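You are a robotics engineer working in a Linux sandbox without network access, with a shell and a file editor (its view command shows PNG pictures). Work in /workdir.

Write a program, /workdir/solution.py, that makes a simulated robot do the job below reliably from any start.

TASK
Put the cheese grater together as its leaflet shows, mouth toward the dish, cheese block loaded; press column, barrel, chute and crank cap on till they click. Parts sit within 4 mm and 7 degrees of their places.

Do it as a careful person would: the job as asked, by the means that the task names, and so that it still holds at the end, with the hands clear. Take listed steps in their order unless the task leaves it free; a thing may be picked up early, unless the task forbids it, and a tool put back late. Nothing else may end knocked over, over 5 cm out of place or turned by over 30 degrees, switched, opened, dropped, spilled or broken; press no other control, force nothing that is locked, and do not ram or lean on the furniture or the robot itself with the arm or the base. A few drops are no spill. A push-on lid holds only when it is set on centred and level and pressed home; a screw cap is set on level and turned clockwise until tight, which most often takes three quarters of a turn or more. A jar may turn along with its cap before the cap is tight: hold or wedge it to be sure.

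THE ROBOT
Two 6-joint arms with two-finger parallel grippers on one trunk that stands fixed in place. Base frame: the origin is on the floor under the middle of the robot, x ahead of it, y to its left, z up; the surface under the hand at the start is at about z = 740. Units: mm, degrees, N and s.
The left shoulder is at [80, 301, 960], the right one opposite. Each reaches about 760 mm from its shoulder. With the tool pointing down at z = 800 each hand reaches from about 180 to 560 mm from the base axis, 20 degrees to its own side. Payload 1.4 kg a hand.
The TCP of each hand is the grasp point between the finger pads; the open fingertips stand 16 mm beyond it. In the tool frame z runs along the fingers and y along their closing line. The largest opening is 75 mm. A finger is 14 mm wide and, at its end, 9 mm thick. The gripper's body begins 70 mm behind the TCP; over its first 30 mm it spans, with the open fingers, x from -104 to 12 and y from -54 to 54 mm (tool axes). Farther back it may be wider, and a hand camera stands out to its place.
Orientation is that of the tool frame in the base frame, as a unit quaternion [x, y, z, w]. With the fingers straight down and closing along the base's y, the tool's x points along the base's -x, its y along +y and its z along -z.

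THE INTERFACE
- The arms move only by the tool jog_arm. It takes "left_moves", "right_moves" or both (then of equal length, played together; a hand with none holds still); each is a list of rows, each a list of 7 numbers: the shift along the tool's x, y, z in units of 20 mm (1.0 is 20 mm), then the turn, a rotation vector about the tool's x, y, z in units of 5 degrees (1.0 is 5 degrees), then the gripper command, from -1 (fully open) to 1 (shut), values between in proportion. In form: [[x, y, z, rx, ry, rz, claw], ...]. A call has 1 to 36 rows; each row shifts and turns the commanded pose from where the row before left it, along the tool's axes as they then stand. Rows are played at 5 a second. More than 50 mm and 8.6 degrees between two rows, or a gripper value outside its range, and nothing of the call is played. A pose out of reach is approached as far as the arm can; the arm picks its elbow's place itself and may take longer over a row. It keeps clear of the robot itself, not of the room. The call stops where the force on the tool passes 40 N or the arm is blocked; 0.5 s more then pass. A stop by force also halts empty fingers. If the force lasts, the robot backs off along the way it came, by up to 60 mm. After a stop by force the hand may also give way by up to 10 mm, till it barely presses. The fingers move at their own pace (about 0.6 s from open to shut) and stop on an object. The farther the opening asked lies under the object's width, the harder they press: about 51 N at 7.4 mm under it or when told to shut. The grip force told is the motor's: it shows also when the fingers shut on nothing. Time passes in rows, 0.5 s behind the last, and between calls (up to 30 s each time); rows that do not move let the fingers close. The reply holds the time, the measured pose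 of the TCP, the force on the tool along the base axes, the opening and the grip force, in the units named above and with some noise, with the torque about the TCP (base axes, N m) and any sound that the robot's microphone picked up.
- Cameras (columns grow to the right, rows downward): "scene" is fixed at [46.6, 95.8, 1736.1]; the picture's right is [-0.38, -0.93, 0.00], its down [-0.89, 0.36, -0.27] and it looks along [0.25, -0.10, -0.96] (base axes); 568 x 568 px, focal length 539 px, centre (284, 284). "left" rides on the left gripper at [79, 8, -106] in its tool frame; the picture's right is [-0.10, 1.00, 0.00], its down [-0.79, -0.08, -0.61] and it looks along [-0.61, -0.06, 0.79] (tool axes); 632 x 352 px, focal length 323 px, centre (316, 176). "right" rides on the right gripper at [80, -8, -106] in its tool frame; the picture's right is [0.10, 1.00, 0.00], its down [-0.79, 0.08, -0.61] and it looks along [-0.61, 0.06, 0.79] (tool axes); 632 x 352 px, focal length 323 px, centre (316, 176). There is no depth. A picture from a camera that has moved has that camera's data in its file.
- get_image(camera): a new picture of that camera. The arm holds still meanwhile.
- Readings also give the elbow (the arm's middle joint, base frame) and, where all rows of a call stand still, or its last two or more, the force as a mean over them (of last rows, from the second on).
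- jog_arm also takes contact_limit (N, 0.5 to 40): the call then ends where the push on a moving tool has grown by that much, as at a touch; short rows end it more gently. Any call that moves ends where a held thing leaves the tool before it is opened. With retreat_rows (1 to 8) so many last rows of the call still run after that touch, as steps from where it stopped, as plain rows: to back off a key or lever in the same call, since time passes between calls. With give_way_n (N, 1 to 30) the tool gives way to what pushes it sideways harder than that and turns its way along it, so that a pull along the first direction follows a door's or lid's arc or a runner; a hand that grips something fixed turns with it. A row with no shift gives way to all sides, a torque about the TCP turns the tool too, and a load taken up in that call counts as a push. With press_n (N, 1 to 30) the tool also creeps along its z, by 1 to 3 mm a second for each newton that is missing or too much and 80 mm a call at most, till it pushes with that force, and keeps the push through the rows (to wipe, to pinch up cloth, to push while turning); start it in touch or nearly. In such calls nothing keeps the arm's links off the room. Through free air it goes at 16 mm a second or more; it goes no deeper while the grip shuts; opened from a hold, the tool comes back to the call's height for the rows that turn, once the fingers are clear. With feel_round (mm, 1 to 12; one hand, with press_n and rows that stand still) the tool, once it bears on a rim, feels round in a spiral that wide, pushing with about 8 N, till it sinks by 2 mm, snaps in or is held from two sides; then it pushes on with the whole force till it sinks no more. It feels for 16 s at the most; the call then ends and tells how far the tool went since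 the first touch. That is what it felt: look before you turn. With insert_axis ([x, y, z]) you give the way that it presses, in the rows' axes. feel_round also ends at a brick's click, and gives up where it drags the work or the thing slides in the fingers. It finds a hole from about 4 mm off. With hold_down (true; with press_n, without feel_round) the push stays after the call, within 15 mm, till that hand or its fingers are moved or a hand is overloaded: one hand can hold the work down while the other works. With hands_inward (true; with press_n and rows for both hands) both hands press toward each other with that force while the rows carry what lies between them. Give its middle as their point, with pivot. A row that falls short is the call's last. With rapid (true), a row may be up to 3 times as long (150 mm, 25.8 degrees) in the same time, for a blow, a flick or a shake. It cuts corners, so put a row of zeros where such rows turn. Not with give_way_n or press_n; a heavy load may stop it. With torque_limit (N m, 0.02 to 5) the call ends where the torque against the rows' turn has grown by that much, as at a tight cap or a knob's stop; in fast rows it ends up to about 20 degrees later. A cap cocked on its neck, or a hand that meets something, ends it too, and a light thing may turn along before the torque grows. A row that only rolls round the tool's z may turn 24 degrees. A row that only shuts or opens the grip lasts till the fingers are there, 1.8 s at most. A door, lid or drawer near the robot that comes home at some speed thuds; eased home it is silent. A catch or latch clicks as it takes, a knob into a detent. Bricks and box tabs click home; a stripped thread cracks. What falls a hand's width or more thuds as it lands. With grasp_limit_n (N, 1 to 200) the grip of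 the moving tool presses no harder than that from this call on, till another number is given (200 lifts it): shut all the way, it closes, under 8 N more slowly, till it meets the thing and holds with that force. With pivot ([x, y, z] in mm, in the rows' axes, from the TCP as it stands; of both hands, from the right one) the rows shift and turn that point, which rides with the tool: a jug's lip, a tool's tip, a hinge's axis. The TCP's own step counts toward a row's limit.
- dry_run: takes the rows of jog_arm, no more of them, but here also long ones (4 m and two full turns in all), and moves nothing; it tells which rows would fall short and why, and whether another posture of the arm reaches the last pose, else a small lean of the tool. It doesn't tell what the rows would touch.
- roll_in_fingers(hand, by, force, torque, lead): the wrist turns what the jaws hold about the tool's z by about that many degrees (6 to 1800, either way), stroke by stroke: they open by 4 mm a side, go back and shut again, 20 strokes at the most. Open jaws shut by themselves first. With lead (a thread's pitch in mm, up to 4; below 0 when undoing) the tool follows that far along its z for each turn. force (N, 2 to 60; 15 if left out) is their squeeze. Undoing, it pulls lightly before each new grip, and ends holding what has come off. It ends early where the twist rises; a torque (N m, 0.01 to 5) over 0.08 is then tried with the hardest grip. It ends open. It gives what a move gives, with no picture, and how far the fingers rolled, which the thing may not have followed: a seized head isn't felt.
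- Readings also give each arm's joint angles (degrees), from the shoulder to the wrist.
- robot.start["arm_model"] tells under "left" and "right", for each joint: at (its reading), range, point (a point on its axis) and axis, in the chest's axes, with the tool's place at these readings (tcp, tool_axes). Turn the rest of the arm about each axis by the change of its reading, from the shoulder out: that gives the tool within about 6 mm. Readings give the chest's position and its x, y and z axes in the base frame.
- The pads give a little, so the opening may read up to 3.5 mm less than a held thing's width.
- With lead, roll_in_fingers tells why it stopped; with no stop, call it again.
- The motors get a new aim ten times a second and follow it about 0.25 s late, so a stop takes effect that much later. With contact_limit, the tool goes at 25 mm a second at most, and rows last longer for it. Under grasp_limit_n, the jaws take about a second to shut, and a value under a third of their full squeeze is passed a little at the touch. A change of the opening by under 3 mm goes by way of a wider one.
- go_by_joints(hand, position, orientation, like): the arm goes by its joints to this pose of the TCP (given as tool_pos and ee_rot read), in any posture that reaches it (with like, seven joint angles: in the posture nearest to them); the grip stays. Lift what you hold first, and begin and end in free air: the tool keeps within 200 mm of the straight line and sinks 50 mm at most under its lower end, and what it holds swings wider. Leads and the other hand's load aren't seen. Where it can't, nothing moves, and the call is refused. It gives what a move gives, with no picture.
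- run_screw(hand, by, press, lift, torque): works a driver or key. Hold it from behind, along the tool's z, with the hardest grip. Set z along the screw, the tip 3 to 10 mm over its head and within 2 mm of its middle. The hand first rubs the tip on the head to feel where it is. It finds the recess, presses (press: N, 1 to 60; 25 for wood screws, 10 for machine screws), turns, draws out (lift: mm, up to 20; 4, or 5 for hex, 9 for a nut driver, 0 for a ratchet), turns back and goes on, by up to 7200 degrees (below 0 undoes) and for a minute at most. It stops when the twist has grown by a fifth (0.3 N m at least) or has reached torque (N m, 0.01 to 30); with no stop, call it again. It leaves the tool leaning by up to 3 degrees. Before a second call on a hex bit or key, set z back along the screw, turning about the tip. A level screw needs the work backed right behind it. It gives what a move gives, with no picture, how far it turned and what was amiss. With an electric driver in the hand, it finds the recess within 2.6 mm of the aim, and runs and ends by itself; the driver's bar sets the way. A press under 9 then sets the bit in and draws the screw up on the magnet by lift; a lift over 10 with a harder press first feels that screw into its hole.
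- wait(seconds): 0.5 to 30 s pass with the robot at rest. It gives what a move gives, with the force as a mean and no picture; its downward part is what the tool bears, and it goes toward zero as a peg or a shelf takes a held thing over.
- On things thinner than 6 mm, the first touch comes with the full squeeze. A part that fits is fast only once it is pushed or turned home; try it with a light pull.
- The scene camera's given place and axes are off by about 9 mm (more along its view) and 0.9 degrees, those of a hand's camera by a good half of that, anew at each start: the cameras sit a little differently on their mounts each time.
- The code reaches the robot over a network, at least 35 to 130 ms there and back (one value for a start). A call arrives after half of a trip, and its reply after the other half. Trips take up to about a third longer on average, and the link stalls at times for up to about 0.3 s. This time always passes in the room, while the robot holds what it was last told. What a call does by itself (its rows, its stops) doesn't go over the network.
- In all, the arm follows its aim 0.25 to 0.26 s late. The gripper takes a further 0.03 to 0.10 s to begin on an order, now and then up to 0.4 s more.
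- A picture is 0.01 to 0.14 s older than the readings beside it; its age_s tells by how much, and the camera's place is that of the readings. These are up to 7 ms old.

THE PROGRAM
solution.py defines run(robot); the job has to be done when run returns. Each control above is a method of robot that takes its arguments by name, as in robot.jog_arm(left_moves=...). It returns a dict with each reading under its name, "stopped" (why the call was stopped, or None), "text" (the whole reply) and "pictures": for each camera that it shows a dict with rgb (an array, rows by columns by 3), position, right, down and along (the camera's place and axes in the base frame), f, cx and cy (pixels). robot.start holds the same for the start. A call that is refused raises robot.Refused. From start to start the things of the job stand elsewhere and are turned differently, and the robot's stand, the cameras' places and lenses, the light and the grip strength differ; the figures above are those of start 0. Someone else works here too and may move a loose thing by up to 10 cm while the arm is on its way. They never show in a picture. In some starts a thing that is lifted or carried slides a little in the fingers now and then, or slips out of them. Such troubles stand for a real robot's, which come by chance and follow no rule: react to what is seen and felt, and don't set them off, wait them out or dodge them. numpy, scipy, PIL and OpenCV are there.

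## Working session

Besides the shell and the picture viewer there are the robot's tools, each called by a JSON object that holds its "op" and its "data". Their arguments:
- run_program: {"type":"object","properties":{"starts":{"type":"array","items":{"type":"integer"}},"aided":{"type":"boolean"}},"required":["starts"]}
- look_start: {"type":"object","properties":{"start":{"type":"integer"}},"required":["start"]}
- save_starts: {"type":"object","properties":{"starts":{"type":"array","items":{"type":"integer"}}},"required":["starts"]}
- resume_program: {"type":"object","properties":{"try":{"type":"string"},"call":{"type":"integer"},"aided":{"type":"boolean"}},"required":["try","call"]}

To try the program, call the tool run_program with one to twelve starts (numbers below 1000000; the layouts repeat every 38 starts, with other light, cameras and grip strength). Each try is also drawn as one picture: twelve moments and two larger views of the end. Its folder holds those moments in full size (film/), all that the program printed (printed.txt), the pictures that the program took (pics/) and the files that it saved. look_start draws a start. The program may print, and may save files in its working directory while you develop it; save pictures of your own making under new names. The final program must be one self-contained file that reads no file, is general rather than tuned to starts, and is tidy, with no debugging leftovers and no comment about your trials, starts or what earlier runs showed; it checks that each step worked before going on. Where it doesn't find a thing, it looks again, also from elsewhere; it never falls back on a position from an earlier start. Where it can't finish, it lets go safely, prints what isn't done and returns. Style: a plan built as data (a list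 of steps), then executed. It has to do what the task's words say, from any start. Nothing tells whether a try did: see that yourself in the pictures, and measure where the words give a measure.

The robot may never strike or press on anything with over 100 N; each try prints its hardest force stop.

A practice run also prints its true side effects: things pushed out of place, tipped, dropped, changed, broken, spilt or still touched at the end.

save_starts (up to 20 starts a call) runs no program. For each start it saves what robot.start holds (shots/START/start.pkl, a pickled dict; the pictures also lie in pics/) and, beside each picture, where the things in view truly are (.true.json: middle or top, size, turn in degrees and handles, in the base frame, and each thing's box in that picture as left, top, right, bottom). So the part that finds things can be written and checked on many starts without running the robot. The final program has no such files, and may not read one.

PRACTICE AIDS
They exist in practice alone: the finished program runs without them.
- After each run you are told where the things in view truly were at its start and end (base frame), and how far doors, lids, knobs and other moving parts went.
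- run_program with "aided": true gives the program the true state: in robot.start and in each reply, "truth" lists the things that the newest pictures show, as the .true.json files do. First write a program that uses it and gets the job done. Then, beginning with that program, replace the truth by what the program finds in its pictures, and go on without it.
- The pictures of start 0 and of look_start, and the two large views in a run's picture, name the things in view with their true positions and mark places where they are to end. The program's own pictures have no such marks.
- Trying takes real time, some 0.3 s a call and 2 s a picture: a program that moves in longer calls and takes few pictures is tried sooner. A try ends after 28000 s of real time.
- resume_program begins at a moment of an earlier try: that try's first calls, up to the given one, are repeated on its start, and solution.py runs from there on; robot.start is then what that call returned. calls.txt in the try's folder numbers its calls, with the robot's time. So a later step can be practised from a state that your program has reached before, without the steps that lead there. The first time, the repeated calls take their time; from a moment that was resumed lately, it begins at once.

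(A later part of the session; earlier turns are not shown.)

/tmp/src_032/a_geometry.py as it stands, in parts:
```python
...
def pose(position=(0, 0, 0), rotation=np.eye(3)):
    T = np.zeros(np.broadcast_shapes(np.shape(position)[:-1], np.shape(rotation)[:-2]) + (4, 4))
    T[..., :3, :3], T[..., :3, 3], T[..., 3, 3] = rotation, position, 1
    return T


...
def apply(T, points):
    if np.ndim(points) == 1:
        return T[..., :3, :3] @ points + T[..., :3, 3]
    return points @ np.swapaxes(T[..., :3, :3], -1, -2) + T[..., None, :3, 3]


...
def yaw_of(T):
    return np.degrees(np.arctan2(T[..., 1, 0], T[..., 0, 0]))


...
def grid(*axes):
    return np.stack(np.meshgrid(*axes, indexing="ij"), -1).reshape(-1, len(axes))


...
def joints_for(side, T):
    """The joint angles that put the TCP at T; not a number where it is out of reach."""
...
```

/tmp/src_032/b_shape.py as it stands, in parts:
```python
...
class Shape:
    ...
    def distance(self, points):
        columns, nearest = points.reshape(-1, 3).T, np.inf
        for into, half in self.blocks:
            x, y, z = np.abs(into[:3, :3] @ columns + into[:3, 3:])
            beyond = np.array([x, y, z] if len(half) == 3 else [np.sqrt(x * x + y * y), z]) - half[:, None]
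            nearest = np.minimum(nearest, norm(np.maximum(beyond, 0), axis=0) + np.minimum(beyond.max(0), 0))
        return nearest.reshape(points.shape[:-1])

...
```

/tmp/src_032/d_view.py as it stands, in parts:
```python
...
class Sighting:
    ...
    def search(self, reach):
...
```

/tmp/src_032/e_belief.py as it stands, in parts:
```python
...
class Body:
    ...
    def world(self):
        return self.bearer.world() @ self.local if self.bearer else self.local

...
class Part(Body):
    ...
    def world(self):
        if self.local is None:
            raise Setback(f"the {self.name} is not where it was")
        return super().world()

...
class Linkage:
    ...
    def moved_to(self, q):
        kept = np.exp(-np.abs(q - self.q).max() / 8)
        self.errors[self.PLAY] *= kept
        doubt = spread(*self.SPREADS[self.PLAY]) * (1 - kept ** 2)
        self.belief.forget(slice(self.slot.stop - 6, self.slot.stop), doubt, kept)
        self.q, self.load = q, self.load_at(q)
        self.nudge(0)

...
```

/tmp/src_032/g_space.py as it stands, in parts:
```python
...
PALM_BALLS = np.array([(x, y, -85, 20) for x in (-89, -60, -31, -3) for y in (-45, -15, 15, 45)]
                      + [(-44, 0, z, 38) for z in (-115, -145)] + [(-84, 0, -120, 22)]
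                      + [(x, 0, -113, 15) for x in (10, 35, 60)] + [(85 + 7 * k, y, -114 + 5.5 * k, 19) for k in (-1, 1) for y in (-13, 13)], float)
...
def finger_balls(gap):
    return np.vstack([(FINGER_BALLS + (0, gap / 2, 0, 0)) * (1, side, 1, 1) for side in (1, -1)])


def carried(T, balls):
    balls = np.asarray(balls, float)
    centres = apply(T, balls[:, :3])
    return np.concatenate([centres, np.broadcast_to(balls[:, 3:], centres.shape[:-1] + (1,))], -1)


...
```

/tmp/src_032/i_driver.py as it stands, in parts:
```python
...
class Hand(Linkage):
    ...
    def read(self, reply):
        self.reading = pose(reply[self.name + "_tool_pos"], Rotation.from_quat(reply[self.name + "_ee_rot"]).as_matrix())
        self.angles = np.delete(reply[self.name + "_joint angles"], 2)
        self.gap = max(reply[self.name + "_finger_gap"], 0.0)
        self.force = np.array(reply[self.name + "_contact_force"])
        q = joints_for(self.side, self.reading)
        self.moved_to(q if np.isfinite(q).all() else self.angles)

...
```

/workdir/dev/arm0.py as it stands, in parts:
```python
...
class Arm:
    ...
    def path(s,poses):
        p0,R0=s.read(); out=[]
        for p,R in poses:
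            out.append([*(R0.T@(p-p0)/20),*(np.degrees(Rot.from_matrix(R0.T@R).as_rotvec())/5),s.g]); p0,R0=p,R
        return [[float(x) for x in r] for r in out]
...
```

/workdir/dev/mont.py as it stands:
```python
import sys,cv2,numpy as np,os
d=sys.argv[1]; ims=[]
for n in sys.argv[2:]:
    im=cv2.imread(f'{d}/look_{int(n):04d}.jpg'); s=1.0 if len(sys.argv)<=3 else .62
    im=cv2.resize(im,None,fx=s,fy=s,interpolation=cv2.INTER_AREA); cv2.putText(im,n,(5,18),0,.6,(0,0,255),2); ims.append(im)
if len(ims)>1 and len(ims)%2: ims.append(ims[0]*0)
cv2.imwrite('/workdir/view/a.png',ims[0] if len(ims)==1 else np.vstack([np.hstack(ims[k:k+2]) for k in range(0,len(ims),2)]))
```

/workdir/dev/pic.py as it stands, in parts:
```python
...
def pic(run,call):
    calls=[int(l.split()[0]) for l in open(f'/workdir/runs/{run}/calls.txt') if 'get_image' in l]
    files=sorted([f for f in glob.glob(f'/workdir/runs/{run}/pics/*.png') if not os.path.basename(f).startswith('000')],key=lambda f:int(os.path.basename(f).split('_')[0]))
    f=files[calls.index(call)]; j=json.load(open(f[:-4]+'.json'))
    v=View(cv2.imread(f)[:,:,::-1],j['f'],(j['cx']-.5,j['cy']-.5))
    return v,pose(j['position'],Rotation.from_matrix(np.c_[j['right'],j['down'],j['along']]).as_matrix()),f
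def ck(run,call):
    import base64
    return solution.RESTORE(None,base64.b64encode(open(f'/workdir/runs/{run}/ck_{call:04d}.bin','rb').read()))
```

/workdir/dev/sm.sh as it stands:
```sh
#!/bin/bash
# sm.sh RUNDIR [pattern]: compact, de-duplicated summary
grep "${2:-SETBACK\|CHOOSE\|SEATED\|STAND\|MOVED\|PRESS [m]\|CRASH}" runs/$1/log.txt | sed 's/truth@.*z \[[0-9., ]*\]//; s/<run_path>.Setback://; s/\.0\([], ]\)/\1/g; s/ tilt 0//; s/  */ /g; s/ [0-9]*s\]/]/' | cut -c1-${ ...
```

```bash
cd /workdir; cat src/e_belief.py src/f_scene.py
```

```text
# ---------------------------------------------------------------- what the robot believes

class Setback(Exception):
    """Something did not go as planned; the step may be tried again."""


def spread(*deviations):
    return np.diag(np.square(deviations, dtype=float))


class Belief:
    """A Kalman filter over the errors of the arms, the cameras' mounts and the poses of the things."""

    def __init__(self):
        self.members, self.cov = [], np.zeros((0, 0))

    def enrol(self, member, spreads):
        self.members.append(member)
        self.cov = block_diag(self.cov, spread(*spreads))
        return slice(len(self.cov) - len(spreads), len(self.cov))

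    def dismiss(self, member):
        """Takes out the member that was enrolled last."""
        self.members.remove(member)
        self.cov = self.cov[:member.slot.start, :member.slot.start]

    def forget(self, slot, doubt, kept=0.0):
        """Keeps only a share of what is known of these entries, and adds doubt."""
        self.cov[slot] *= kept
        self.cov[:, slot] *= kept
        self.cov[slot, slot] += doubt

    def relation(self, viewer, body):
        """The pose of a body in the viewer's frame, and its rates by the entries of the filter."""
        seen_at = inv(viewer.world()) @ body.world()
        return seen_at, body.rates() - adjoint(inv(seen_at)) @ viewer.rates()

    def doubt(self, viewer, body):
        seen_at, rates = self.relation(viewer, body)
        return seen_at, rates @ self.cov @ rates.T

    def learn(self, viewer, body, seen_at, information, pull=np.zeros(6)):
        change = np.zeros(len(self.cov))
        for _ in range(3):
            expected, rates = self.relation(viewer, body)
            link = self.cov @ rates.T
            gain = link @ inv(np.eye(6) + information @ rates @ link)
            step = gain @ (pull + information @ (to_step(inv(expected) @ seen_at) + rates @ change)) - change
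            for member in self.members:
                member.nudge(step[member.slot])
            change += step
        self.cov -= gain @ information @ link.T
        self.cov = (self.cov + self.cov.T) / 2


class Body:
    """A thing with an uncertain pose: on the table, or borne by a hand or by another thing."""

    def __init__(self, belief):
        self.belief, self.bearer, self.local = belief, None, None
        self.slot = belief.enrol(self, np.ones(6))

    def put(self, bearer, local, doubt):
        self.bearer, self.local = bearer, local
        self.belief.forget(self.slot, doubt)

    def world(self):
        return self.bearer.world() @ self.local if self.bearer else self.local

    def rates(self):
        rates = adjoint(inv(self.local)) @ self.bearer.rates() if self.bearer else np.zeros((6, len(self.belief.cov)))
        rates[:, self.slot] += np.eye(6)
        return rates

    def nudge(self, step):
        if self.local is not None:
            self.local = self.local @ from_step(step)


class Part(Body):
    def __init__(self, belief, name, shape):
        super().__init__(belief)
        self.name, self.shape = name, shape
        self.colours, self.shades, self.mark, self.period, self.support = LOOKS[name]
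        self.over = shift(z=2 * shape.middle[2]) @ spin(X, 180)
        self.sightings = self.misses = 0
        self.rests, self.lay_at, self.last_place = [HERE], HERE, None

    def world(self):
        if self.local is None:
            raise Setback(f"the {self.name} is not where it was")
        return super().world()

    def lose(self, toppled=False):
        """Gives up its pose; from now on it may be found lying, if it has toppled."""
        if self.known():
            self.last_place = self.world()[:2, 3]
        self.bearer = self.local = None
        if toppled:
            self.rests = [HERE] + [self.shape.resting(pose(rotation=turning(turn))) for turn in TOPPLES.get(self.name, [])]

    def reframe(self, change):
        """Gives it another frame, in which it looks much the same."""
        self.local, into = self.local @ change, adjoint(inv(change))
        self.belief.cov[self.slot] = into @ self.belief.cov[self.slot]
        self.belief.cov[:, self.slot] = self.belief.cov[:, self.slot] @ into.T

    def roll(self, degrees):
        self.reframe(spin(Z, degrees))

    def may_be_over(self):
        return self.name in SOCKETS and self.bearer is None and len(self.rests) > 1

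    def turn_over(self):
        self.reframe(self.over)
        self.lay_at = self.lay_at @ self.over

    def known(self):
        return self.local is not None and (not isinstance(self.bearer, Part) or self.bearer.known())

    def on(self, base):
        """Its pose on a part that bears it, or on itself; None if that one does not."""
        if self is base:
            return HERE
        below = self.bearer.on(base) if isinstance(self.bearer, Part) else None
        return None if below is None else below @ self.local

    def lay(self, there, distance, angle):
        """Puts it on the table, with doubt about its place and its turn."""
        into = adjoint(pose(rotation=there[:3, :3].T))
        tilt, self.lay_at = 0.1 if abs(there[2, 2]) > 0.99 else 2.0, there
        self.put(None, there, into @ spread(distance, distance, 0.5 * tilt + 0.05, tilt, tilt, angle) @ into.T)


class Linkage:
    """Where a TCP truly is: the joints' readings, with the arm's stand, zeros, sag and play put right."""

    STAND, ZEROS, SAG, PLAY = (slice(k, k + 6) for k in (0, 6, 12, 18))
    USUAL = np.r_[0, 0, -1, 0, -0.65, 0, np.zeros(6), 0, 0.045, 0.03, 0.37, 0.22, 0, np.zeros(6)]
    SPREADS = np.array([[10, 5, 3, 0.4, 0.6, 0.3], [0.6, 0.7, 0.7, 2.5, 2, 2.2],
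                        [0.01, 0.05, 0.05, 0.22, 0.22, 0.01], [0.1, 0.1, 0.1, 0.2, 0.2, 0.2]]).ravel()
    LINK_WEIGHTS = ((1, (0, 0, 132), 14.4), (2, (-30, 0, 122), 9.6), (3, (0, 0, 37), 4.6), (5, (0, 0, 56), 9.8))

    def __init__(self, belief, side):
        self.belief, self.side = belief, side
        self.errors, self.q, self.load = self.USUAL.copy(), np.zeros(6), np.zeros(6)
        self.slot = belief.enrol(self, self.SPREADS)
        self.nudge(0)

    def nudge(self, step):
        self.errors += step
        self.stand = pose(shoulder(self.side)) @ from_step(self.errors[self.STAND]) @ pose(-shoulder(self.side))
        self.frames = self.frames_at(self.q)

    def moved_to(self, q):
        kept = np.exp(-np.abs(q - self.q).max() / 8)
        self.errors[self.PLAY] *= kept
        doubt = spread(*self.SPREADS[self.PLAY]) * (1 - kept ** 2)
        self.belief.forget(slice(self.slot.stop - 6, self.slot.stop), doubt, kept)
        self.q, self.load = q, self.load_at(q)
        self.nudge(0)

    def load_at(self, q):
        """The torque of the arm's own weight about each joint, N m."""
        frames = np.array(linkage(self.side, q))
        axes = np.einsum("kij,kj->ki", frames[:6, :3, :3], joint_axes(self.side))
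        torques = np.zeros(6)
        for link, middle, weight in self.LINK_WEIGHTS:
            levers = apply(frames[link], middle) - frames[:link + 1, :3, 3]
            torques[:link + 1] += np.sum(np.cross(Z, levers) * axes[:link + 1], 1) * weight / 1000
        return torques

    def bend(self, load):
        return self.errors[self.ZEROS] + self.errors[self.SAG] * load + self.errors[self.PLAY]

    def frames_at(self, q):
        return [self.stand @ frame for frame in linkage(self.side, q + self.bend(self.load))]

    def joints_at(self, T):
        """About what the joints read when the TCP truly is at T."""
        return joints_for(self.side, inv(self.stand) @ T) - self.bend(self.load)

    def reading_at(self, T):
        """What the TCP reads when it truly is at T."""
        q = self.joints_at(T)
        return linkage(self.side, q + self.bend(self.load) - self.bend(self.load_at(q)))[-1]

    def world(self):
        return self.frames[-1]

    def rates(self):
        into = inv(self.world())
        joints = np.array([adjoint(into @ frame)[:, 3:] @ axis for frame, axis in zip(self.frames, joint_axes(self.side))]).T
        rates = np.zeros((6, len(self.belief.cov)))
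        rates[:, self.slot] = np.c_[adjoint(into @ pose(shoulder(self.side))), joints, joints * self.load, joints]
        return rates
# ---------------------------------------------------------------- the scene

ROLLS = np.arange(-45, 45, 2.0)


class Scene:
    """Keeps track of the parts in the pictures of the hands' cameras."""

    def __init__(self):
        self.belief = Belief()
        shapes = catalogue()
        self.parts = {name: Part(self.belief, name, shapes[name]) for name in LOOKS}
        self.square = shapes["square"]

    def known(self):
        return [part for part in self.parts.values() if part.known()]

    def study(self, view, camera, seek=()):
        """Brings the belief up to date with one picture; gives the matches of the parts that it shows."""
        def others(part, riders=()):
            seen = inv(camera.world())
            return [(other.shape, seen @ other.world()) for other in self.known() if other not in (part, *riders)] + view.screens

        def extent(part):
            return len(Sighting(view, part.shape, inv(camera.world()) @ part.world(), reach=0).points)

        matches = {}
        for part in filter(Part.known, sorted(filter(extent, self.known()), key=extent, reverse=True)):
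            match = best_match(view, part.shape, *self.belief.doubt(camera, part), others(part))
            if match is None or match.count < (12 if part.bearer else 20):
                continue
            coloured = colours_fit(view, part, match.seen_at, others(part), (DARK,))[0] > 0.6
            DOUBT(part, match, colours_fit(view, part, match.seen_at, others(part), (DARK,))[0])  # dev
            if match.support > part.support + (-0.1 if coloured else 0.15) and match.surprise < 30:
                self.belief.learn(camera, part, match.seen_at, *match.evidence())
                part.sightings, part.misses, matches[part.name] = part.sightings + 1, 0, match
            elif match.sighting.share > 0.6 or part.bearer and match.count > 100 and match.support < 0.42:
                part.misses += 1
                gone = part.name != "hopper" and (part.misses > 1 or match.support < 0.3)
                if part.bearer is None and (gone or part.sightings < 2):
                    part.lose()
        for part in self.parts.values():
            if part.local is None or part.name in seek:
                to_beat = matches[part.name].support + 0.04 if part.name in matches else 0
                riders = [other for other in self.parts.values() if other is not part and other.on(part) is not None]
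                match = self.find(view, camera, part, riders, others(part, riders), to_beat)
                if match:
                    matches[part.name] = match
            if part.name in matches and part.may_be_over():
                self.check_end(view, part, inv(camera.world()) @ part.world(), others(part))
        return matches

    @staticmethod
    def check_end(view, part, seen_at, others):
        """Turns a part over in the belief if the end that the camera sees has a socket and should not, or the other way."""
        under = seen_at[:3, 2] @ seen_at[:3, 3] > 0
        end_at = seen_at if under else seen_at @ part.over
        pixels = view.project(apply(end_at, SOCKETS[part.name]))
        shown = (view.free(pixels) & (view.at(view.silhouette(others), pixels) == 0)).all(0)
        if shown.mean() > 0.7 and end_at[:3, 2] @ end_at[:3, 3] > 0.0025 * np.sum(end_at[:3, 3] ** 2):
            contrast = np.percentile(np.abs(np.subtract(*view.at(view.logs[..., 0], pixels[:, shown]))), 85)
            LOG("end", None, part.name, round(float(contrast), 2), bool(under))  # dev
            if contrast < 0.1 if under else contrast > 0.2:
                part.turn_over()

    def square_scores(self, view, camera):
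        """How well a picture bears out the edges of the drum's square, at each of ROLLS."""
        seen = inv(camera.world())
        others = [(part.shape, seen @ part.world()) for part in self.known()]
        nudges = np.c_[grid((-0.4, 0, 0.4), (-0.4, 0, 0.4)), np.zeros(9)]
        scores = np.zeros(len(ROLLS))
        for k, seen_at in enumerate(seen @ self.parts["drum"].world() @ spin(Z, ROLLS)):
            sighting = Sighting(view, self.square, seen_at, others, reach=0)
            if len(sighting.points) < 15:
                return 0 * scores
            strength = view.strength(view.project(apply(seen_at, sighting.points) + nudges[:, None]), sighting.normals)
            scores[k] = (strength / (strength + 0.04)).mean(1).max()
        return scores - np.median(scores)

    def find(self, view, camera, part, riders, others, to_beat):
        """Searches the whole picture for a part that is on the table, with the parts that it bears."""
        def allowed(spots):
            return np.abs(spots[:, 1] + 228) < 108 if part.name == "hopper" else spots[:, 1] > -300

        trial, best = Part(self.belief, part.name, part.shape), None
        if riders:
            trial.shape = Shape.joined([(each.shape, each.on(part)) for each in (part, *riders)])
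            trial.colours, trial.support = (DARK, PALE, BLUE, RED), 0.55
        for there in (there for rest in part.rests for there in candidates(view, camera.world(), trial, rest, others, allowed)):
            trial.lay(there, 5, 6)
            expected, doubt = self.belief.doubt(camera, trial)
            match = Match(view, trial.shape, expected, doubt, expected, others)
            own, alike, wood = colours_fit(view, trial, match.seen_at, others)
            sound = match.sighting.share > 0.65 and match.support > trial.support and own > 0.7 and alike < 0.35 and wood > 0.3
            DEBUG(part.name, there, match, own, alike, wood, sound)  # dev
            if sound and (best is None or match.support > best[0].support):
                best = match, there
        self.belief.dismiss(trial)
        if best and best[0].support > to_beat:
            match, there = best
            reverse, was = there[:3, 2] @ part.lay_at[:3, 2] < -0.3, part.local
            part.lay(there, 10, 10)
            self.belief.learn(camera, part, match.seen_at, *match.evidence())
            if reverse and part.may_be_over():
                part.turn_over()
            if was is not None:
                part.roll(part.period * np.rint(yaw_of(inv(part.local) @ was) / part.period))
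            part.sightings, part.misses = 1, 0
            return match
```

```bash
cd /workdir; W=140 dev/sm.sh 033_start188 "SETBACK\|MOVED\|CHOOSE crank" | head -30; echo; W=140 dev/sm.sh 033_start161 "SETBACK\|MOVED\|SEATED\|STAND" | head -30;  grep -n "not where" runs/033_start188/log.txt | cut -c1-60;  grep -n "not where" runs/033_start161/log.txt | cut -c1-60
```

```text
[415] MOVED drum 395 [385, 141, 860] 172 -> 415 [383, 131, 860] 169 tilt 90
[426] CHOOSE crank [653.6 190.8 739.9] yaw -123 take 28 end 34 direct -inf stops 217 score 12
[426] CHOOSE crank [653.6 190.8 739.9] yaw -123 take 29 end 34 direct -inf stops 163 score 14
[430] SETBACK seize < pick < fetch < fit < attempt :: the crank is not where it was
[440] CHOOSE crank [653.7 191. 739.9] yaw -123 take 28 end 36 direct -inf stops 199 score 12
[440] CHOOSE crank [653.7 191. 739.9] yaw -123 take 29 end 36 direct -inf stops 163 score 14
[454] CHOOSE crank [653.6 191.1 739.9] yaw -123 take 28 end 35 direct -inf stops 217 score 12
[454] CHOOSE crank [653.6 191.1 739.9] yaw -123 take 29 end 35 direct -inf stops 163 score 14
[468] CHOOSE crank [653.4 191.1 739.9] yaw -123 take 28 end 35 direct -inf stops 199 score 12
[468] CHOOSE crank [653.4 191.1 739.9] yaw -123 take 29 end 35 direct -118 stops 163 score 14
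[482] CHOOSE crank [653.2 191.2 739.9] yaw -123 take 28 end 35 direct -inf stops 217 score 12
[482] CHOOSE crank [653.2 191.2 739.9] yaw -123 take 29 end 35 direct -inf stops 163 score 14
[497] CHOOSE crank [653.1 191.3 739.9] yaw -123 take 28 end 36 direct -inf stops 199 score 12
[497] CHOOSE crank [653.1 191.3 739.9] yaw -123 take 29 end 36 direct -95 stops 163 score 14
[506] MOVED pusher 501 [585, 153, 771] 133 -> 506 [563, 149, 760] -154 tilt 83
[595] CHOOSE crank [404. 352.7 740. ] yaw -80 take 34 end 36 direct -inf stops 235 score 17
[595] CHOOSE crank [404. 352.7 740. ] yaw -80 take 34 end 36 direct -76 stops 235 score 17
[632] CHOOSE crank [484.1 62.5 740. ] yaw 60 take 33 end 36 direct 20 stops 109 score 21
[632] CHOOSE crank [484.1 62.5 740. ] yaw 60 take 34 end 36 direct 20 stops 127 score 21
[675] CHOOSE crank [484.5 63.7 740. ] yaw 59 take 33 end 36 direct 20 stops 109 score 21

[47] STAND [386.7 144.7 740.1] yaw 78 -> [380. 60. 740.] yaw 90 tilt 0 ['pusher'] 
[87] STAND [385.5 145.4 740.1] yaw 78 -> [380. 60. 740.] yaw 90 tilt 0 [] 
[192] SEATED dish True False [0.1 2.2 0.3 0.2 0.1 0. ] 
[242] SEATED column True True [ 0.2 -0. 0.1 -0.5 0. -0.1] 
[306] SEATED barrel True True [0.2 0.2 2.7 0.4 1.1 0.2] 
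[493] SETBACK hover < fit < attempt :: the grater is not where it was
[726] MOVED drum 706 [395, 99, 860] 0 -> 726 [395, 109, 860] -1 tilt 90
[726] SEATED drum True False [-0.2 -0.4 1.2 -0.7 -1.1 -0. ] 
[777] MOVED pusher 774 [523, 81, 771] 179 -> 777 [522, -4, 771] -178
[919] SEATED crank True False [-1. -0.7 -1.8 0.8 4.7 -2. ] 
[1043] SEATED cap True True [-0.9 -0.1 1.5 0. -1. 0. ] 
[1105] SEATED chute True True [-0.5 -0. -0. 0.8 0.3 1.1] 
[1151] SEATED cheese True False [ 0. 0.4 -2.2 -0.3 0.2 0.5] 
[1220] SEATED pusher True False [-0.6 -0. 1.1 2.3 -0.1 -0.5] 
712:[430 562s] SETBACK seize < pick < fetch < fit < attempt 
734:[444 598s] SETBACK seize < pick < fetch < fit < attempt 
756:[458 634s] SETBACK seize < pick < fetch < fit < attempt 
778:[472 671s] SETBACK seize < pick < fetch < fit < attempt 
800:[486 706s] SETBACK seize < pick < fetch < fit < attempt 
791:[493 631s] SETBACK hover < fit < attempt :: <run_path>.S
885:[553 715s] SETBACK hover < fit < attempt :: <run_path>.S
970:[609 789s] SETBACK hover < fit < attempt :: <run_path>.S
```

```bash
cd /workdir; grep -E "^\[(42[7-9]|430|44[1-4]|50[0-9]) " runs/033_start188/log.txt | grep -v " jog \|step" | cut -c1-260; echo; grep -E "^\[(48[5-9]|49[0-3]|54[6-9]|55[0-3]|60[2-9]) " runs/033_start161/log.txt | grep -v " jog \|step" | cut -c1-300
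```

```text
[430 562s] LOOK l pusher:0.77/144/3 | miss [] lost []
[430 562s] SETBACK seize < pick < fetch < fit < attempt :: <run_path>.Setback: the crank is not where it was
[430 562s] STEP put the crank in its place clicks 2-0/2
[444 598s] LOOK l pusher:0.77/152/3 | miss [] lost []
[444 598s] SETBACK seize < pick < fetch < fit < attempt :: <run_path>.Setback: the crank is not where it was
[444 598s] STEP put the crank in its place clicks 2-0/2
[501 746s] LOOK l crank:0.73/137/0 pusher:0.74/151/4 | miss [] lost []
[506 751s] LOOK l crank:0.69/123/6 | miss [] lost ['pusher'] pusher(s0.06 n160 u0 c0.60 v0.83)
[506 751s] MOVED pusher 501 [585.0, 153.0, 771.0] 133.0 -> 506 [563.0, 149.0, 760.0] -154.0 tilt 83

[489 622s] LOOK l foot:0.55/240/2 dish:0.77/102/2 column:0.79/135/2 pusher:0.85/114/0 barrel:0.82/102/2 drum:0.75/86/3 chute:0.83/24/0 cap:0.63/40/0 | miss [] lost []
[489 622s]    held [ -5.4  -0.2   8.3 129.5  -1.3 124.6]
[492 629s] LOOK l hopper:0.67/145/2 drum:0.76/94/1 cap:0.89/93/1 cheese:0.88/30/0 | miss [] lost []
[492 629s]    held [ -4.9  -0.1   7.7 127.5  -1.6 126.2]
[493 631s] SETBACK hover < fit < attempt :: <run_path>.Setback: the grater is not where it was
[550 706s] LOOK l drum:0.78/83/2 crank:0.72/39/0 | miss [] lost []
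[550 706s]    held [  -4.4   -0.2    5.3 -125.4    0.5 -129. ]
[553 715s] LOOK l hopper:0.64/123/3 cap:0.89/93/1 drum:0.84/84/0 | miss [] lost []
[553 715s]    held [  -4.2   -0.1    6.  -126.6    0.5 -127.9]
[553 715s] SETBACK hover < fit < attempt :: <run_path>.Setback: the grater is not where it was
[605 779s] LOOK l drum:0.73/84/1 crank:0.68/47/1 | miss [] lost []
[605 779s]    held [  -4.1   -0.2    7.1 -125.3   -0.4 -128.5]
[609 789s] LOOK l hopper:0.67/124/3 cap:0.89/93/1 drum:0.84/84/0 | miss [] lost []
[609 789s]    held [  -3.9   -0.1    7.8 -126.6   -0.4 -127.3]
[609 789s] SETBACK hover < fit < attempt :: <run_path>.Setback: the grater is not where it was
```

```bash
cd /workdir; rm -f view/a.png view/b.png; python dev/mont.py runs/033_start188 430 501; cp view/a.png view/b.png; python dev/mont.py runs/033_start161 489 492 553 609;  grep -E "^\[(4[6-9][0-9]|5[0-9][0-9]|6[0-9][0-9]) " runs/033_start161/log.txt | grep  "CHOOSE\|STEP\|BACK" | cut -c1-200
```

```text
[468 599s] CHOOSE drum [490.2 178.  767.1] yaw -129 tilt 92 truth@468 [483.0, 215.0, 766.0] yaw 29.0 tilt 92 z [734.0, 797.0] take 37 end 35 direct 30 stops 1 score 30
[493 631s] SETBACK hover < fit < attempt :: <run_path>.Setback: the grater is not where it was
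[516 660s] STEP find the parts clicks 2-0/2
[522 671s] STEP put the drum in its place clicks 2-0/2
[532 688s] CHOOSE drum [509.3 229.5 766.7] yaw 112 tilt 92 truth@532 [517.0, 177.0, 766.0] yaw 169.0 tilt 92 z [734.0, 797.0] take 36 end 35 direct 34 stops 1 score 34
[553 715s] SETBACK hover < fit < attempt :: <run_path>.Setback: the grater is not where it was
[572 740s] STEP find the parts clicks 2-0/2
[578 749s] STEP put the drum in its place clicks 2-0/2
[588 762s] CHOOSE drum [501.  232.6 766.2] yaw 0 tilt 92 truth@588 [508.0, 180.0, 765.0] yaw 169.0 tilt 92 z [732.0, 798.0] take 37 end 35 direct 34 stops 1 score 34
[609 789s] SETBACK hover < fit < attempt :: <run_path>.Setback: the grater is not where it was
[630 815s] STEP find the parts clicks 2-0/2
[636 825s] STEP put the drum in its place clicks 2-0/2
[646 838s] CHOOSE drum [504.3 229.5 767.2] yaw -2 tilt 92 truth@646 [512.0, 177.0, 766.0] yaw 169.0 tilt 92 z [734.0, 797.0] take 37 end 35 direct 34 stops 1 score 34
```

View /workdir/view/b.png

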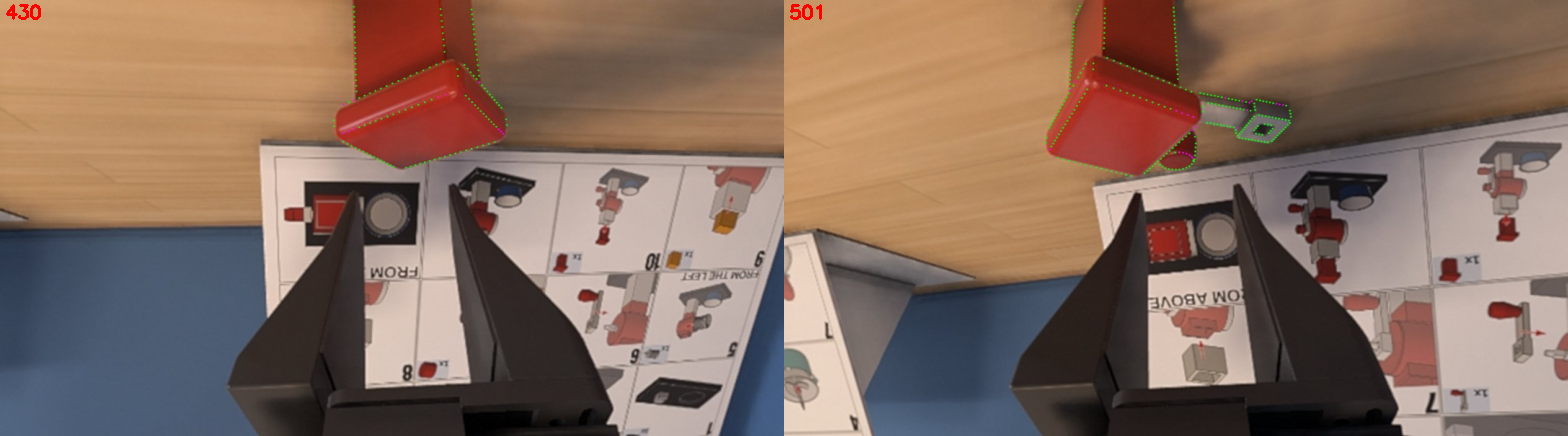

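View /workdir/view/a.png

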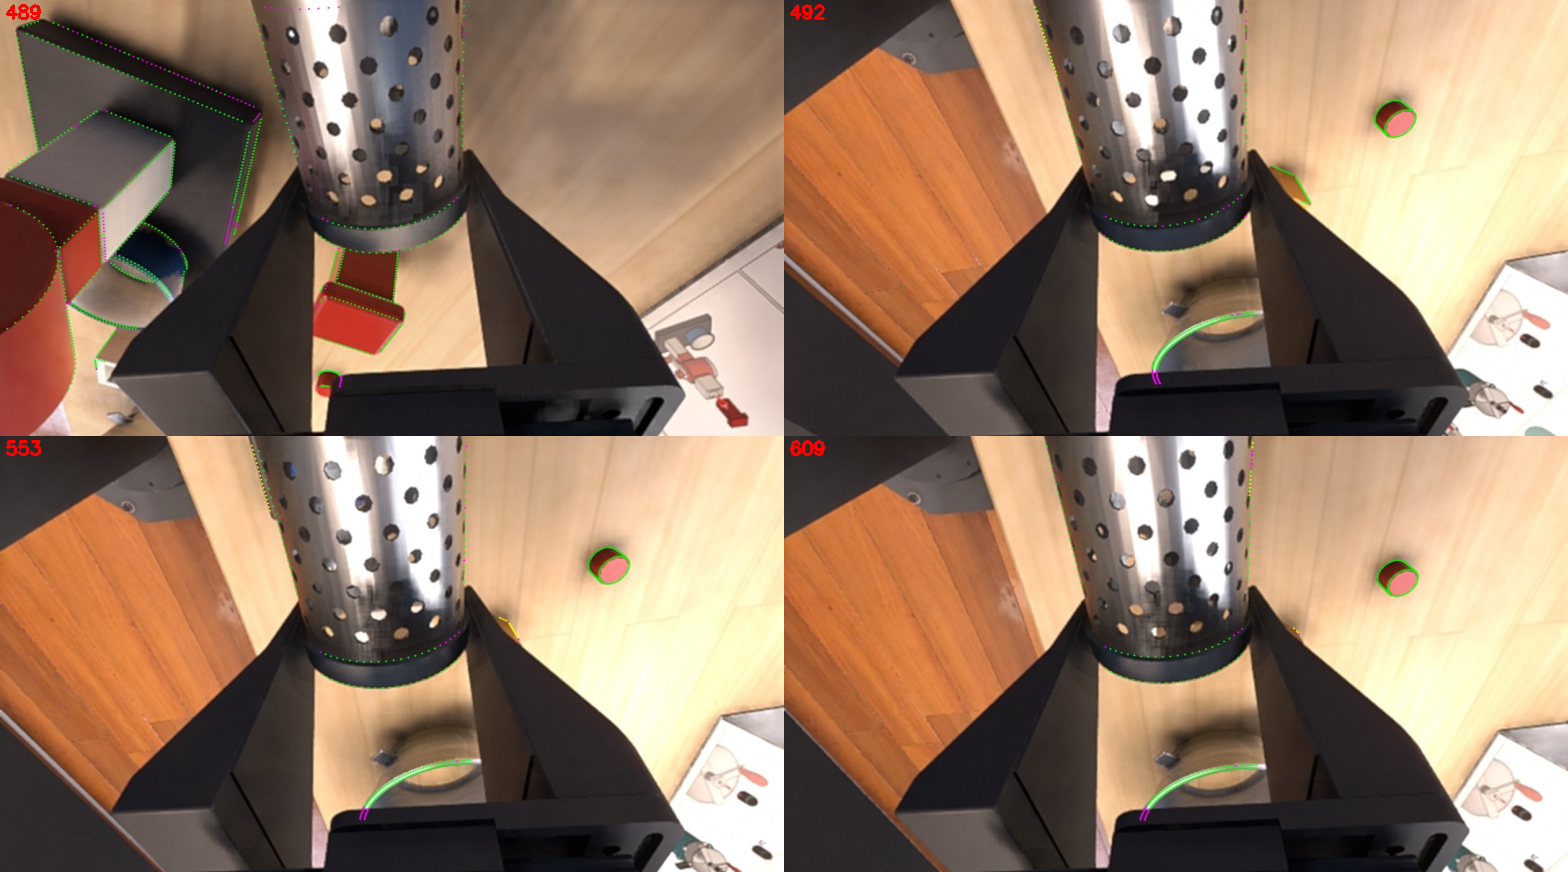

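```bash
cd /workdir; grep -E "^\[(49[7-9]|50[0-9]) " runs/033_start188/log.txt | cut -c1-170; cat dev/pic.py; cat > /tmp/k1.py <<'E'
import sys; sys.path.insert(0,'/workdir/dev')
exec(open('/workdir/dev/pic.py').read())
E
sed -n 1,60p dev/devlog.py | cut -c1-220
```

```text
[497 732s] LOOK l barrel:0.64/322/2 drum:0.64/43/0 dish:0.75/118/3 column:0.94/107/5 foot:0.80/189/1 crank:0.68/53/0 pusher:0.71/192/0 cap:0.89/93/0 | miss [] lost []
[497 732s] square -3.0 0.20525763200612313
[497 732s] ROLLED [383.4 188.2 861.1] yaw 174 tilt 90 x [ -8.9   0.9 -56.6] truth@497 [385.0, 131.0, 861.0] yaw 178.0 tilt 90 z [832.0, 890.0]
[497 732s] CHOOSE crank [653.1 191.3 739.9] yaw -123 tilt 0 truth@497 [659.0, 178.0, 759.0] yaw -124.0 tilt 0 z [740.0, 778.0] take 28 end 36 direct -inf stops 199 score 
[497 732s] CHOOSE crank [653.1 191.3 739.9] yaw -123 tilt 0 truth@497 [659.0, 178.0, 759.0] yaw -124.0 tilt 0 z [740.0, 778.0] take 29 end 36 direct -95 stops 163 score 1
[498 741s]  jog l 3 sum [0. 0. 0. 0. 0. 0.] at [369.8 105.6 907. ] F [ 0.9 -1.2  1.3] gap 34.6  
[499 745s]  jog l 17 sum [-136.1  -24.1  164.6   28.2    1.7   62.8] at [605.9 180.4 822.9] F [-5.9  1.4  0.3] gap 34.5  
[500 746s]  jog l 1 sum [0. 0. 0. 0. 0. 0.] at [606.1 180.4 822.9] F [-6.9  1.3  0. ] gap 34.5  
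[501 746s] LOOK l crank:0.73/137/0 pusher:0.74/151/4 | miss [] lost []
[502 748s]  jog l 3 sum [ 0.1 -3.4 10.5  0.3 -0.   0.5] at [614.2 176.3 816.9] F [-7.4  1.4  0.8] gap 34.5  
[502 748s]   step l miss [-2.7  1.4 -2.6] 0.7 lag [-0.   0.1  0.4 -0.3 -0.6 -0.6]
[503 749s]  jog l 3 sum [ 2.1 -1.  11.   0.3  0.3  0.3] at [617.7 175.2 805.6] F [-7.6  1.7  1.1] gap 34.5  
[503 749s]   step l miss [-1.   0.  -0.3] 0.6 lag [-0.   0.3 -0.5  0.3 -0.5 -0.4]
[504 750s]  jog l 3 sum [ 2.7 -3.  10.   0.4  0.9  0.4] at [620.3 172.5 795.5] F [-7.7  1.8  0. ] gap 34.5  
[504 750s]   step l miss [1.6 0.3 0.8] 0.4 lag [-0.   0.2 -0.4  0.4 -0.6 -0.4]
[505 751s]  jog l 1 sum [0. 0. 0. 0. 0. 0.] at [620.3 172.4 795.5] F [-7.4  1.9  1.2] gap 34.5  
[506 751s] LOOK l crank:0.69/123/6 | miss [] lost ['pusher'] pusher(s0.06 n160 u0 c0.60 v0.83)
[506 751s] MOVED pusher 501 [585.0, 153.0, 771.0] 133.0 -> 506 [563.0, 149.0, 760.0] -154.0 tilt 83
[507 753s]  jog l 2 sum [ 0.7 -0.5  6.   0.1  0.1  0. ] at [622.6 173.7 790.5] F [-9.   2.3  0.6] gap 34.5  
[507 753s]   step l miss [1.4 0.  0.2] 0.2 lag [-0.1  0.3 -0.5  0.6 -0.6 -0.4]
[508 754s]  jog l 2 sum [-1.  -0.3  6.4  0.1 -0.2 -0. ] at [627.5 172.5 785. ] F [-8.1  2.  -0.2] gap 34.5  
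[508 754s]   step l miss [-0.2  0.1  0.6] 0.3 lag [-0.  -0.   0.3  0.3 -0.7 -0.3]
[509 755s]  jog l 2 sum [-1.5  0.3  5.9  0.1 -0.3 -0.1] at [632.  170.7 780.5] F [-8.8  2.1  0.2] gap 34.5  
[509 755s]   step l miss [-1.5  0.8  0.1] 0.3 lag [-0.  -0.5  1.  -0.2 -0.4 -0.3]
import sys,glob,json,os; sys.path.insert(0,'/workdir')
from solution import *
import solution
def pic(run,call):
    calls=[int(l.split()[0]) for l in open(f'/workdir/runs/{run}/calls.txt') if 'get_image' in l]
    files=sorted([f for f in glob.glob(f'/workdir/runs/{run}/pics/*.png') if not os.path.basename(f).startswith('000')],key=lambda f:int(os.path.basename(f).split('_')[0]))
    f=files[calls.index(call)]; j=json.load(open(f[:-4]+'.json'))
    v=View(cv2.imread(f)[:,:,::-1],j['f'],(j['cx']-.5,j['cy']-.5))
    return v,pose(j['position'],Rotation.from_matrix(np.c_[j['right'],j['down'],j['along']]).as_matrix()),f
def ck(run,call):
    import base64
    return solution.RESTORE(None,base64.b64encode(open(f'/workdir/runs/{run}/ck_{call:04d}.bin','rb').read()))
# dev-only logging
import pickle, time, io, base64, traceback, zlib, re
np.set_printoptions(precision=1, suppress=True, linewidth=250)
_NAMES={'grater foot':'foot','cheese dish':'dish','grater column':'column','grater barrel':'barrel','grater drum':'drum','grater crank':'crank','crank cap':'cap','feed chute':'chute','cheese block':'cheese','cheese pushe
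_S=dict(calls=0,truth={},f=None,t=0,n=0)
def P(*a):
    if _S['f'] is None: _S['f']=open('log.txt','w')
    print(f"[{_S['calls']} {_S['t']:.0f}s]",*a,file=_S['f'],flush=True)
def DEBUG(*a): pass
def DOUBT(p,m,own):
    if not (m.support>p.support+(-0.1 if own>.6 else .15) and m.surprise<30) and (m.sighting.share>.4): _S.setdefault('doubt',[]).append(f'{p.name}(s{m.support:.2f} n{m.count} u{m.surprise:.0f} c{own:.2f} v{m.sighting.sh
class Counting:
    def __init__(s,r): s.r=r; s.start=r.start; s.Refused=r.Refused
    def __getattr__(s,n):
        def f(**k):
            _S['calls']+=1
            out=getattr(s.r,n)(**k); _S['t']=out.get('time_s',_S['t'])
            tr=out.get('truth')
            if tr and n=='get_image':
                for t in (tr['things'] if isinstance(tr,dict) else tr):
                    if t['name'] in _NAMES: _S['truth'][_NAMES[t['name']]]=(_S['calls'],t)
            return out
        return f
def _fmt(T): return f"{T[:3,3]} yaw {yaw_of(T):.0f} tilt {np.degrees(np.arccos(np.clip(T[2,2],-1,1))):.0f}"
def _tr(n):
    if n not in _S['truth']: return ''
    c,t=_S['truth'][n]; return f"truth@{c} {t['centre']} yaw {t['yaw']} tilt {t['tilt']} z {t['foot_top_z']}"
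def LOG(kind,c,*a):
    if kind=='jog':
        rows,opt,r=a
        for h in c.hands:
            if h.held: _S.setdefault('was',{}).pop(h.held.name,None)
        for k,v in rows.items():
            h=c.hands[k.startswith('right')]; v=np.array(v); W=h.world()
            P(' jog',h.name[0],len(v),'sum',(v[:,:6].sum(0)*c.ROW),'at',W[:3,3],'F',h.force,'gap',h.gap,opt or '',r['stopped'] or '')
        t=[l for l in r['text'].splitlines() if l and not re.match(r'(left|right|time|chest|truth)',l)]
        if t: P('   text:',' | '.join(t)[:400])
    elif kind=='look':
        h,view,m=a; seen=inv(h.camera.world())
        P('LOOK',h.name[0],' '.join(f'{n}:{x.support:.2f}/{x.count}/{x.surprise:.0f}' for n,x in m.items()),'| miss',[p.name for p in c.parts.values() if p.misses and p.known()],'lost',[p.name for p in c.parts.values() i
        for n,(k,t) in _S['truth'].items():
            p=c.parts[n]; was=_S.setdefault('was',{}).get(n)
            if p.bearer is not None and not (was and was[2] is p.bearer): _S['was'].pop(n,None); was=None
            if p.bearer in c.hands: continue
            if was and (norm(np.subtract(was[1],t['centre']))>6 or n=='foot' and abs(was[3]-t['yaw'])>3): P('MOVED',n,was[0],was[1],was[3],'->',k,t['centre'],t['yaw'],'tilt',t['tilt'])
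            if k==_S['calls'] or was: _S['was'][n]=(k,t['centre'],p.bearer,t['yaw'])
        if h.held: P('   held',to_step(h.held.local))
        im=cv2.resize(view.rgb[:,:,::-1],None,fx=2,fy=2,interpolation=cv2.INTER_CUBIC); kn=c.scene.known()
        for p in kn:
            at=seen@p.world(); s=Sighting(view,p.shape,at,[(o.shape,seen@o.world()) for o in kn if o is not p],reach=3)
            if not len(s.points): continue
            for q,w in zip(view.project(apply(at,s.points))*2+.5,s.equations(at,1.0)[2]):
                cv2.circle(im,(int(q[0]*16),int(q[1]*16)),14,((0,255,0) if p.name in m else (0,255,255)) if w>.3 else (255,0,255),-1,cv2.LINE_AA,4)
        cv2.imwrite(f"look_{_S['calls']:04d}.jpg",im,[cv2.IMWRITE_JPEG_QUALITY,85])
    elif kind=='fingers':
        h,m=a; P('fingers',h.name,m and round(m.support,2),h.camera.local[:3,3])
    elif kind=='choose':
        p,taking,ending,stops,scores=a
        P('CHOOSE',p.name,_fmt(p.world()),_tr(p.name),f'take {taking.max():.0f} end {ending.max():.0f} direct {np.minimum(taking,ending.max(0)).max():.0f} stops {len(stops)} score {scores.max():.0f}')
    elif kind=='press':
```

```bash
cd /workdir; export OMP_NUM_THREADS=1 OPENBLAS_NUM_THREADS=1; cat > /tmp/k1.py <<'E'
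exec(open('/workdir/dev/pic.py').read())
np.set_printoptions(precision=1,suppress=True,linewidth=200)
c=ck('033_start188',486)
h=c.hands[0]; p=c.parts['pusher']
print(p.world()[:3,3],yaw_of(p.world()), h.camera.local[:3,3])
given=None
for call,tcp in ((501,(606.1,180.4,822.9)),(506,(620.3,172.4,795.5))):
    v,cam,f=pic('033_start188',call)
    # reading pose of the tool
    import pickle
    v0=json.load(open('/workdir/runs/033_start188/pics/000_left.json')) if os.path.exists('/workdir/runs/033_start188/pics/000_left.json') else None
    tool=cam@inv(h.camera.local)
    q=joints_for(h.side,cam@inv(pose((79,8,-106),np.c_[(-0.10,1,0),(-0.79,-0.08,-0.61),(-0.61,-0.06,0.79)])))
    h.moved_to(q); W=h.world(); print(call,W[:3,3],tcp,'z axis',W[:3,2]*100,'x',W[:3,0]*100)
    W=pose(tcp,W[:3,:3])
    B=carried(W,np.vstack([PALM_BALLS,finger_balls(34.5)]))
    d=p.shape.distance(apply(inv(p.world()),B[:,:3]))-B[:,3]
    for k in np.argsort(d)[:4]: print('  ',d[k].round(1),np.vstack([PALM_BALLS,finger_balls(34.5)])[k])
    top=apply(inv(W)@p.world(),grid((-21.8,21.8),(-18.8,18.8),[61.6])); print(top)
E
python /tmp/k1.py; rm -f view/a.png; python dev/mont.py runs/033_start188 506
```

```text
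[579.  164.9 740.2] 132.79769271574386 [  89.3    4.4 -110.6]
501 [604.5 179.3 823.9] (606.1, 180.4, 822.9) z axis [ 49.7  -8.3 -86.4] x [-85.1  14.7 -50.4]
   5.2 [  3.  -21.8  11.5   4.5]
   9.1 [ -3.  -21.8  11.5   4.5]
   12.9 [  6.  -24.8   4.2   1.5]
   14.0 [  3.  -21.8   1.2   4.5]
[[  6.6 -18.2  20.6]
 [ 26.3 -48.    8.9]
 [ 36.5   8.3   3.2]
 [ 56.2 -21.5  -8.4]]
506 [619.  171.4 796.2] (620.3, 172.4, 795.5) z axis [ 49.1  -9.4 -86.6] x [-85.   16.7 -50. ]
   4.2 [  3.  -21.8  -7.    4.5]
   6.7 [ -1.5 -26.2 -21.6   9. ]
   7.5 [  3.  -21.8   1.2   4.5]
   8.5 [  4.5 -32.2 -15.6   3. ]
[[  5.8 -12.9 -10.6]
 [ 25.  -43.3 -21.8]
 [ 36.3  12.8 -28.2]
 [ 55.5 -17.5 -39.4]]
```

```bash
cd /workdir; cat /tmp/back.py; sed -n 60,100p dev/devlog.py | cut -c1-260; grep -n "BACKING" -A14 runs/033_start176/log.txt | grep -v " jog " | cut -c1-200 | head -40
```

```text
import sys,re
for d in sys.argv[1:]:
    L=open(d+'/log.txt').read().splitlines()
    for i,l in enumerate(L):
        if ' backing ' in l:
            j=i
            while j<len(L) and ' slide ' not in L[j]: j+=1
            out=[]
            while j<len(L) and (' slide ' in L[j] or ' jog ' in L[j] and j+1<len(L) and ('slide' in L[j+1] or 'heard' in L[j+1]) or 'heard' in L[j]):
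                m=re.search(r'short (\S+) .* res (\S+)',L[j])
                if m: out.append(f'{m[1]}/{float(m[2]):.0f}')
                if 'heard' in L[j]: out.append('POP')
                j+=1
            print(d[-3:],l.split()[0],' '.join(out[-8:]))
    elif kind=='press':
        j,n=a; P('PRESS',n,j.part.name,f'left {j.track().left():.1f}',to_step(inv(j.base.world()@j.at)@j.part.world()),'F',j.hand.force,'clicks',c.clicks,c.pops)
    elif kind=='slide':
        t,=a; P('  slide',t.hand.name[0],f'short {t.short():.1f} left {t.left():.1f} push {t.push:.1f} res {-t.hand.force@t.way:.1f} side',t.miss()-t.way*t.short(),'F',t.hand.force,'lag',t.hand.lag)
    elif kind=='feel':
        t,w,d=a; P('  feel',f'short {t.short():.1f} left {t.left():.1f} res {-t.hand.force@t.way:.1f} drag {d:.1f} want',w,'at',w-t.aside(),'F',t.hand.force,f'{apart(t.end,t.hand.world())[1]:.1f}')
    elif kind=='step':
        h,t,p=a; P('  step',h.name[0],'miss',apply(t,p)-apply(h.world(),p),f'{apart(t,h.world())[1]:.1f}','lag',h.lag)
    elif kind=='seated':
        p,at=a; P('SEATED',p.name,p in c.seated,p in c.snapped,to_step(inv(at)@p.local) if p.bearer else 'OFF',_tr(p.name),'|',_tr(p.bearer.name) if p.bearer else '')
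    elif kind=='stand': P('STAND',_fmt(a[0]),'->',_fmt(a[1]),[p.name for p in a[2]],_tr('foot'))
    elif kind=='SETBACK': P('SETBACK',' < '.join(re.findall(r', in (\w+)',a[0])[::-1]),'::',a[0].strip().splitlines()[-1][-150:])
    elif kind=='rolled': P('ROLLED',_fmt(a[0].world()),'x',a[0].world()[:3,0]*57.3,_tr('drum'))
    else: P(kind,*a)
class _Pk(pickle.Pickler):
    def persistent_id(s,o):
        if isinstance(o,type) and globals().get(o.__name__) is o and o.__module__==Shape.__module__: return ('class',o.__name__)
        if isinstance(o,(Counting,View,Grasps,Move)): return ('none',)
        if isinstance(o,Shape): return ('none',)
    def reducer_override(s,o):
        if type(o).__module__==Shape.__module__ and not isinstance(o,type): return (object.__new__,(type(o),),o.__dict__)
        return NotImplemented
class _Un(pickle.Unpickler):
    def persistent_load(s,i): return globals()[i[1]] if i[0]=='class' else None
def CHECKPOINT(c,tag):
    b=io.BytesIO(); _Pk(b).dump((c,_S['calls'])); open(f"ck_{_S['calls']:04d}.bin",'wb').write(zlib.compress(b.getvalue())); P('STEP',tag,*(['ROOM',round(c.room.wall),round(c.room.leaflet),round(c.room.mill),[len(b) for b in c.room.borders.values()]] if 'dish'
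def RESTORE(robot,blob):
    c,_S['calls']=_Un(io.BytesIO(zlib.decompress(base64.b64decode(blob)))).load(); c.robot=robot; sh=catalogue()
    for n,p in c.parts.items(): p.shape=sh[n]; p.rests[0]=HERE; p.over=shift(z=2*p.shape.middle[2])@spin(X,180); p.colours,p.shades,p.mark,p.period,p.support=LOOKS[n]; p.lay_at=getattr(p,"lay_at",HERE)
    PATCH(c,robot); c.scene.square=sh['square']; c.grasps={n:Grasps(n,c.parts.get(n,c.parts["drum"]).shape) for n in GRIPS}
    return c
def PATCH(c,robot): c.waiting=[]; c.pops_before=getattr(c,"pops_before",None) or {p:0 for p in c.parts.values()}
```

```bash
cd /workdir; cat > /tmp/back2.py <<'E'
import sys,re
for d in sys.argv[1:]:
    L=open(d+'/log.txt').read().splitlines()
    n=0
    for i,l in enumerate(L):
        if ' backing ' in l:
            n+=1
            if n>1: break
            pre=[x for x in L[:i] if 'PRESS relaxed drum' in x]
            j=i
            while j<len(L) and ' slide ' not in L[j]: j+=1
            out=[]
            while j<len(L) and (' slide ' in L[j] or ' jog ' in L[j] and j+1<len(L) and ('slide' in L[j+1] or 'heard' in L[j+1]) or 'heard' in L[j]):
                m=re.search(r'short (\S+) .* res (\S+)',L[j])
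                if m: out.append(f'{float(m[1]):.0f}/{float(m[2]):.0f}')
                if 'heard' in L[j]: out.append('POP')
                j+=1
            post=[x for x in L[j:] if 'SEATED drum' in x]
            print(d[-3:],pre and re.search(r'left \S+',pre[-1])[0],'|',' '.join(out[-11:]),'|',post and re.search(r'\[[^\[]*\]',post[0][14:])[0])
E
python /tmp/back2.py runs/033_start*; for d in runs/033_start*; do grep "SEATED barrel\|SEATED chute" $d/log.txt | sed 's/.*SEATED \([a-z]*\) .*| truth@[0-9]* \(.*\) z.*/\1 on \2/' | tail -1; done
```

```text
153 left 8.8 | -4/1 -5/1 -6/0 -8/1 -9/1 -10/-1 -11/2 -12/3 -12/5 -13/6 -13/4 | [ 0.8  0.  -1.4 -0.4 -0.4  0. ]
160 left 8.3 | -3/2 -5/3 -7/1 -9/2 -9/6 -12/2 -12/7 -12/2 -12/9 | [ 0.5 -0.2 -1.4  0.2  0.4  0. ]
161 left 8.7 | -2/3 -7/6 -7/2 -11/1 -10/4 -12/2 -12/-2 -12/-2 -12/3 -12/6 -12/6 | [-0.2 -0.4  1.2 -0.7 -1.1 -0. ]
168 left 7.9 | -4/0 -5/3 -7/2 -9/2 -10/4 -13/-1 -14/1 -15/4 -15/3 -15/4 -15/3 | [ 1.1  0.1  0.1  0.3 -0.6 -0. ]
172 left 9.2 | -4/1 -6/1 -6/1 -8/-0 -9/2 -10/1 -11/3 -12/5 -12/5 -12/5 -12/4 | [ 0.8 -0.4 -0.9 -0.4  0.6  0. ]
175 left 8.9 | -11/2 -12/4 -12/3 -13/3 -14/3 -14/3 -14/6 -15/8 -15/6 -15/5 -15/5 | [ 0.5 -0.  -0.5 -0.1 -0.2  0. ]
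176 left 10.6 | -5/1 -7/1 -10/-0 -12/1 -13/3 -13/1 -15/2 -16/4 -16/4 -16/2 -16/2 | [ 0.4  0.3  1.6  0.4 -0.3 -0. ]
180 left 8.6 | -9/0 -12/-1 -12/1 -13/2 -14/3 -14/2 -14/3 -14/3 -14/2 -14/2 -14/3 | [ 1.  -0.5  0.  -0.2 -0.4 -0. ]
181 left 8.8 | -4/2 -6/1 -8/1 -10/0 -11/1 -12/3 -12/1 -12/3 -13/5 -13/5 -13/6 | [ 0.7  0.3 -0.8 -1.  -0.8  0. ]
188 left 9.0 | -5/-0 -7/1 -9/0 -11/1 -13/0 -13/2 -13/2 -14/3 -14/3 -14/1 -14/1 | [ 1.2  0.5 -0.1  0.3 -0.3 -0.2]
barrel on [399.0, 114.0, 758.0] yaw -90.0 tilt 0
chute on [406.0, 68.0, 857.0] yaw -52.0 tilt 3
chute on [395.0, 103.0, 857.0] yaw 87.0 tilt 2
barrel on [488.0, 155.0, 758.0] yaw -118.0 tilt 0
barrel on [428.0, 112.0, 758.0] yaw 114.0 tilt 0
barrel on [418.0, 168.0, 758.0] yaw -62.0 tilt 0
chute on [379.0, 96.0, 857.0] yaw -79.0 tilt 2
chute on [336.0, 44.0, 856.0] yaw -97.0 tilt 0
chute on [380.0, 93.0, 858.0] yaw -91.0 tilt 4
chute on [333.0, 9.0, 856.0] yaw -112.0 tilt 1
chute on [306.0, -14.0, 856.0] yaw -93.0 tilt 1
chute on [384.0, 139.0, 857.0] yaw -95.0 tilt 1
```

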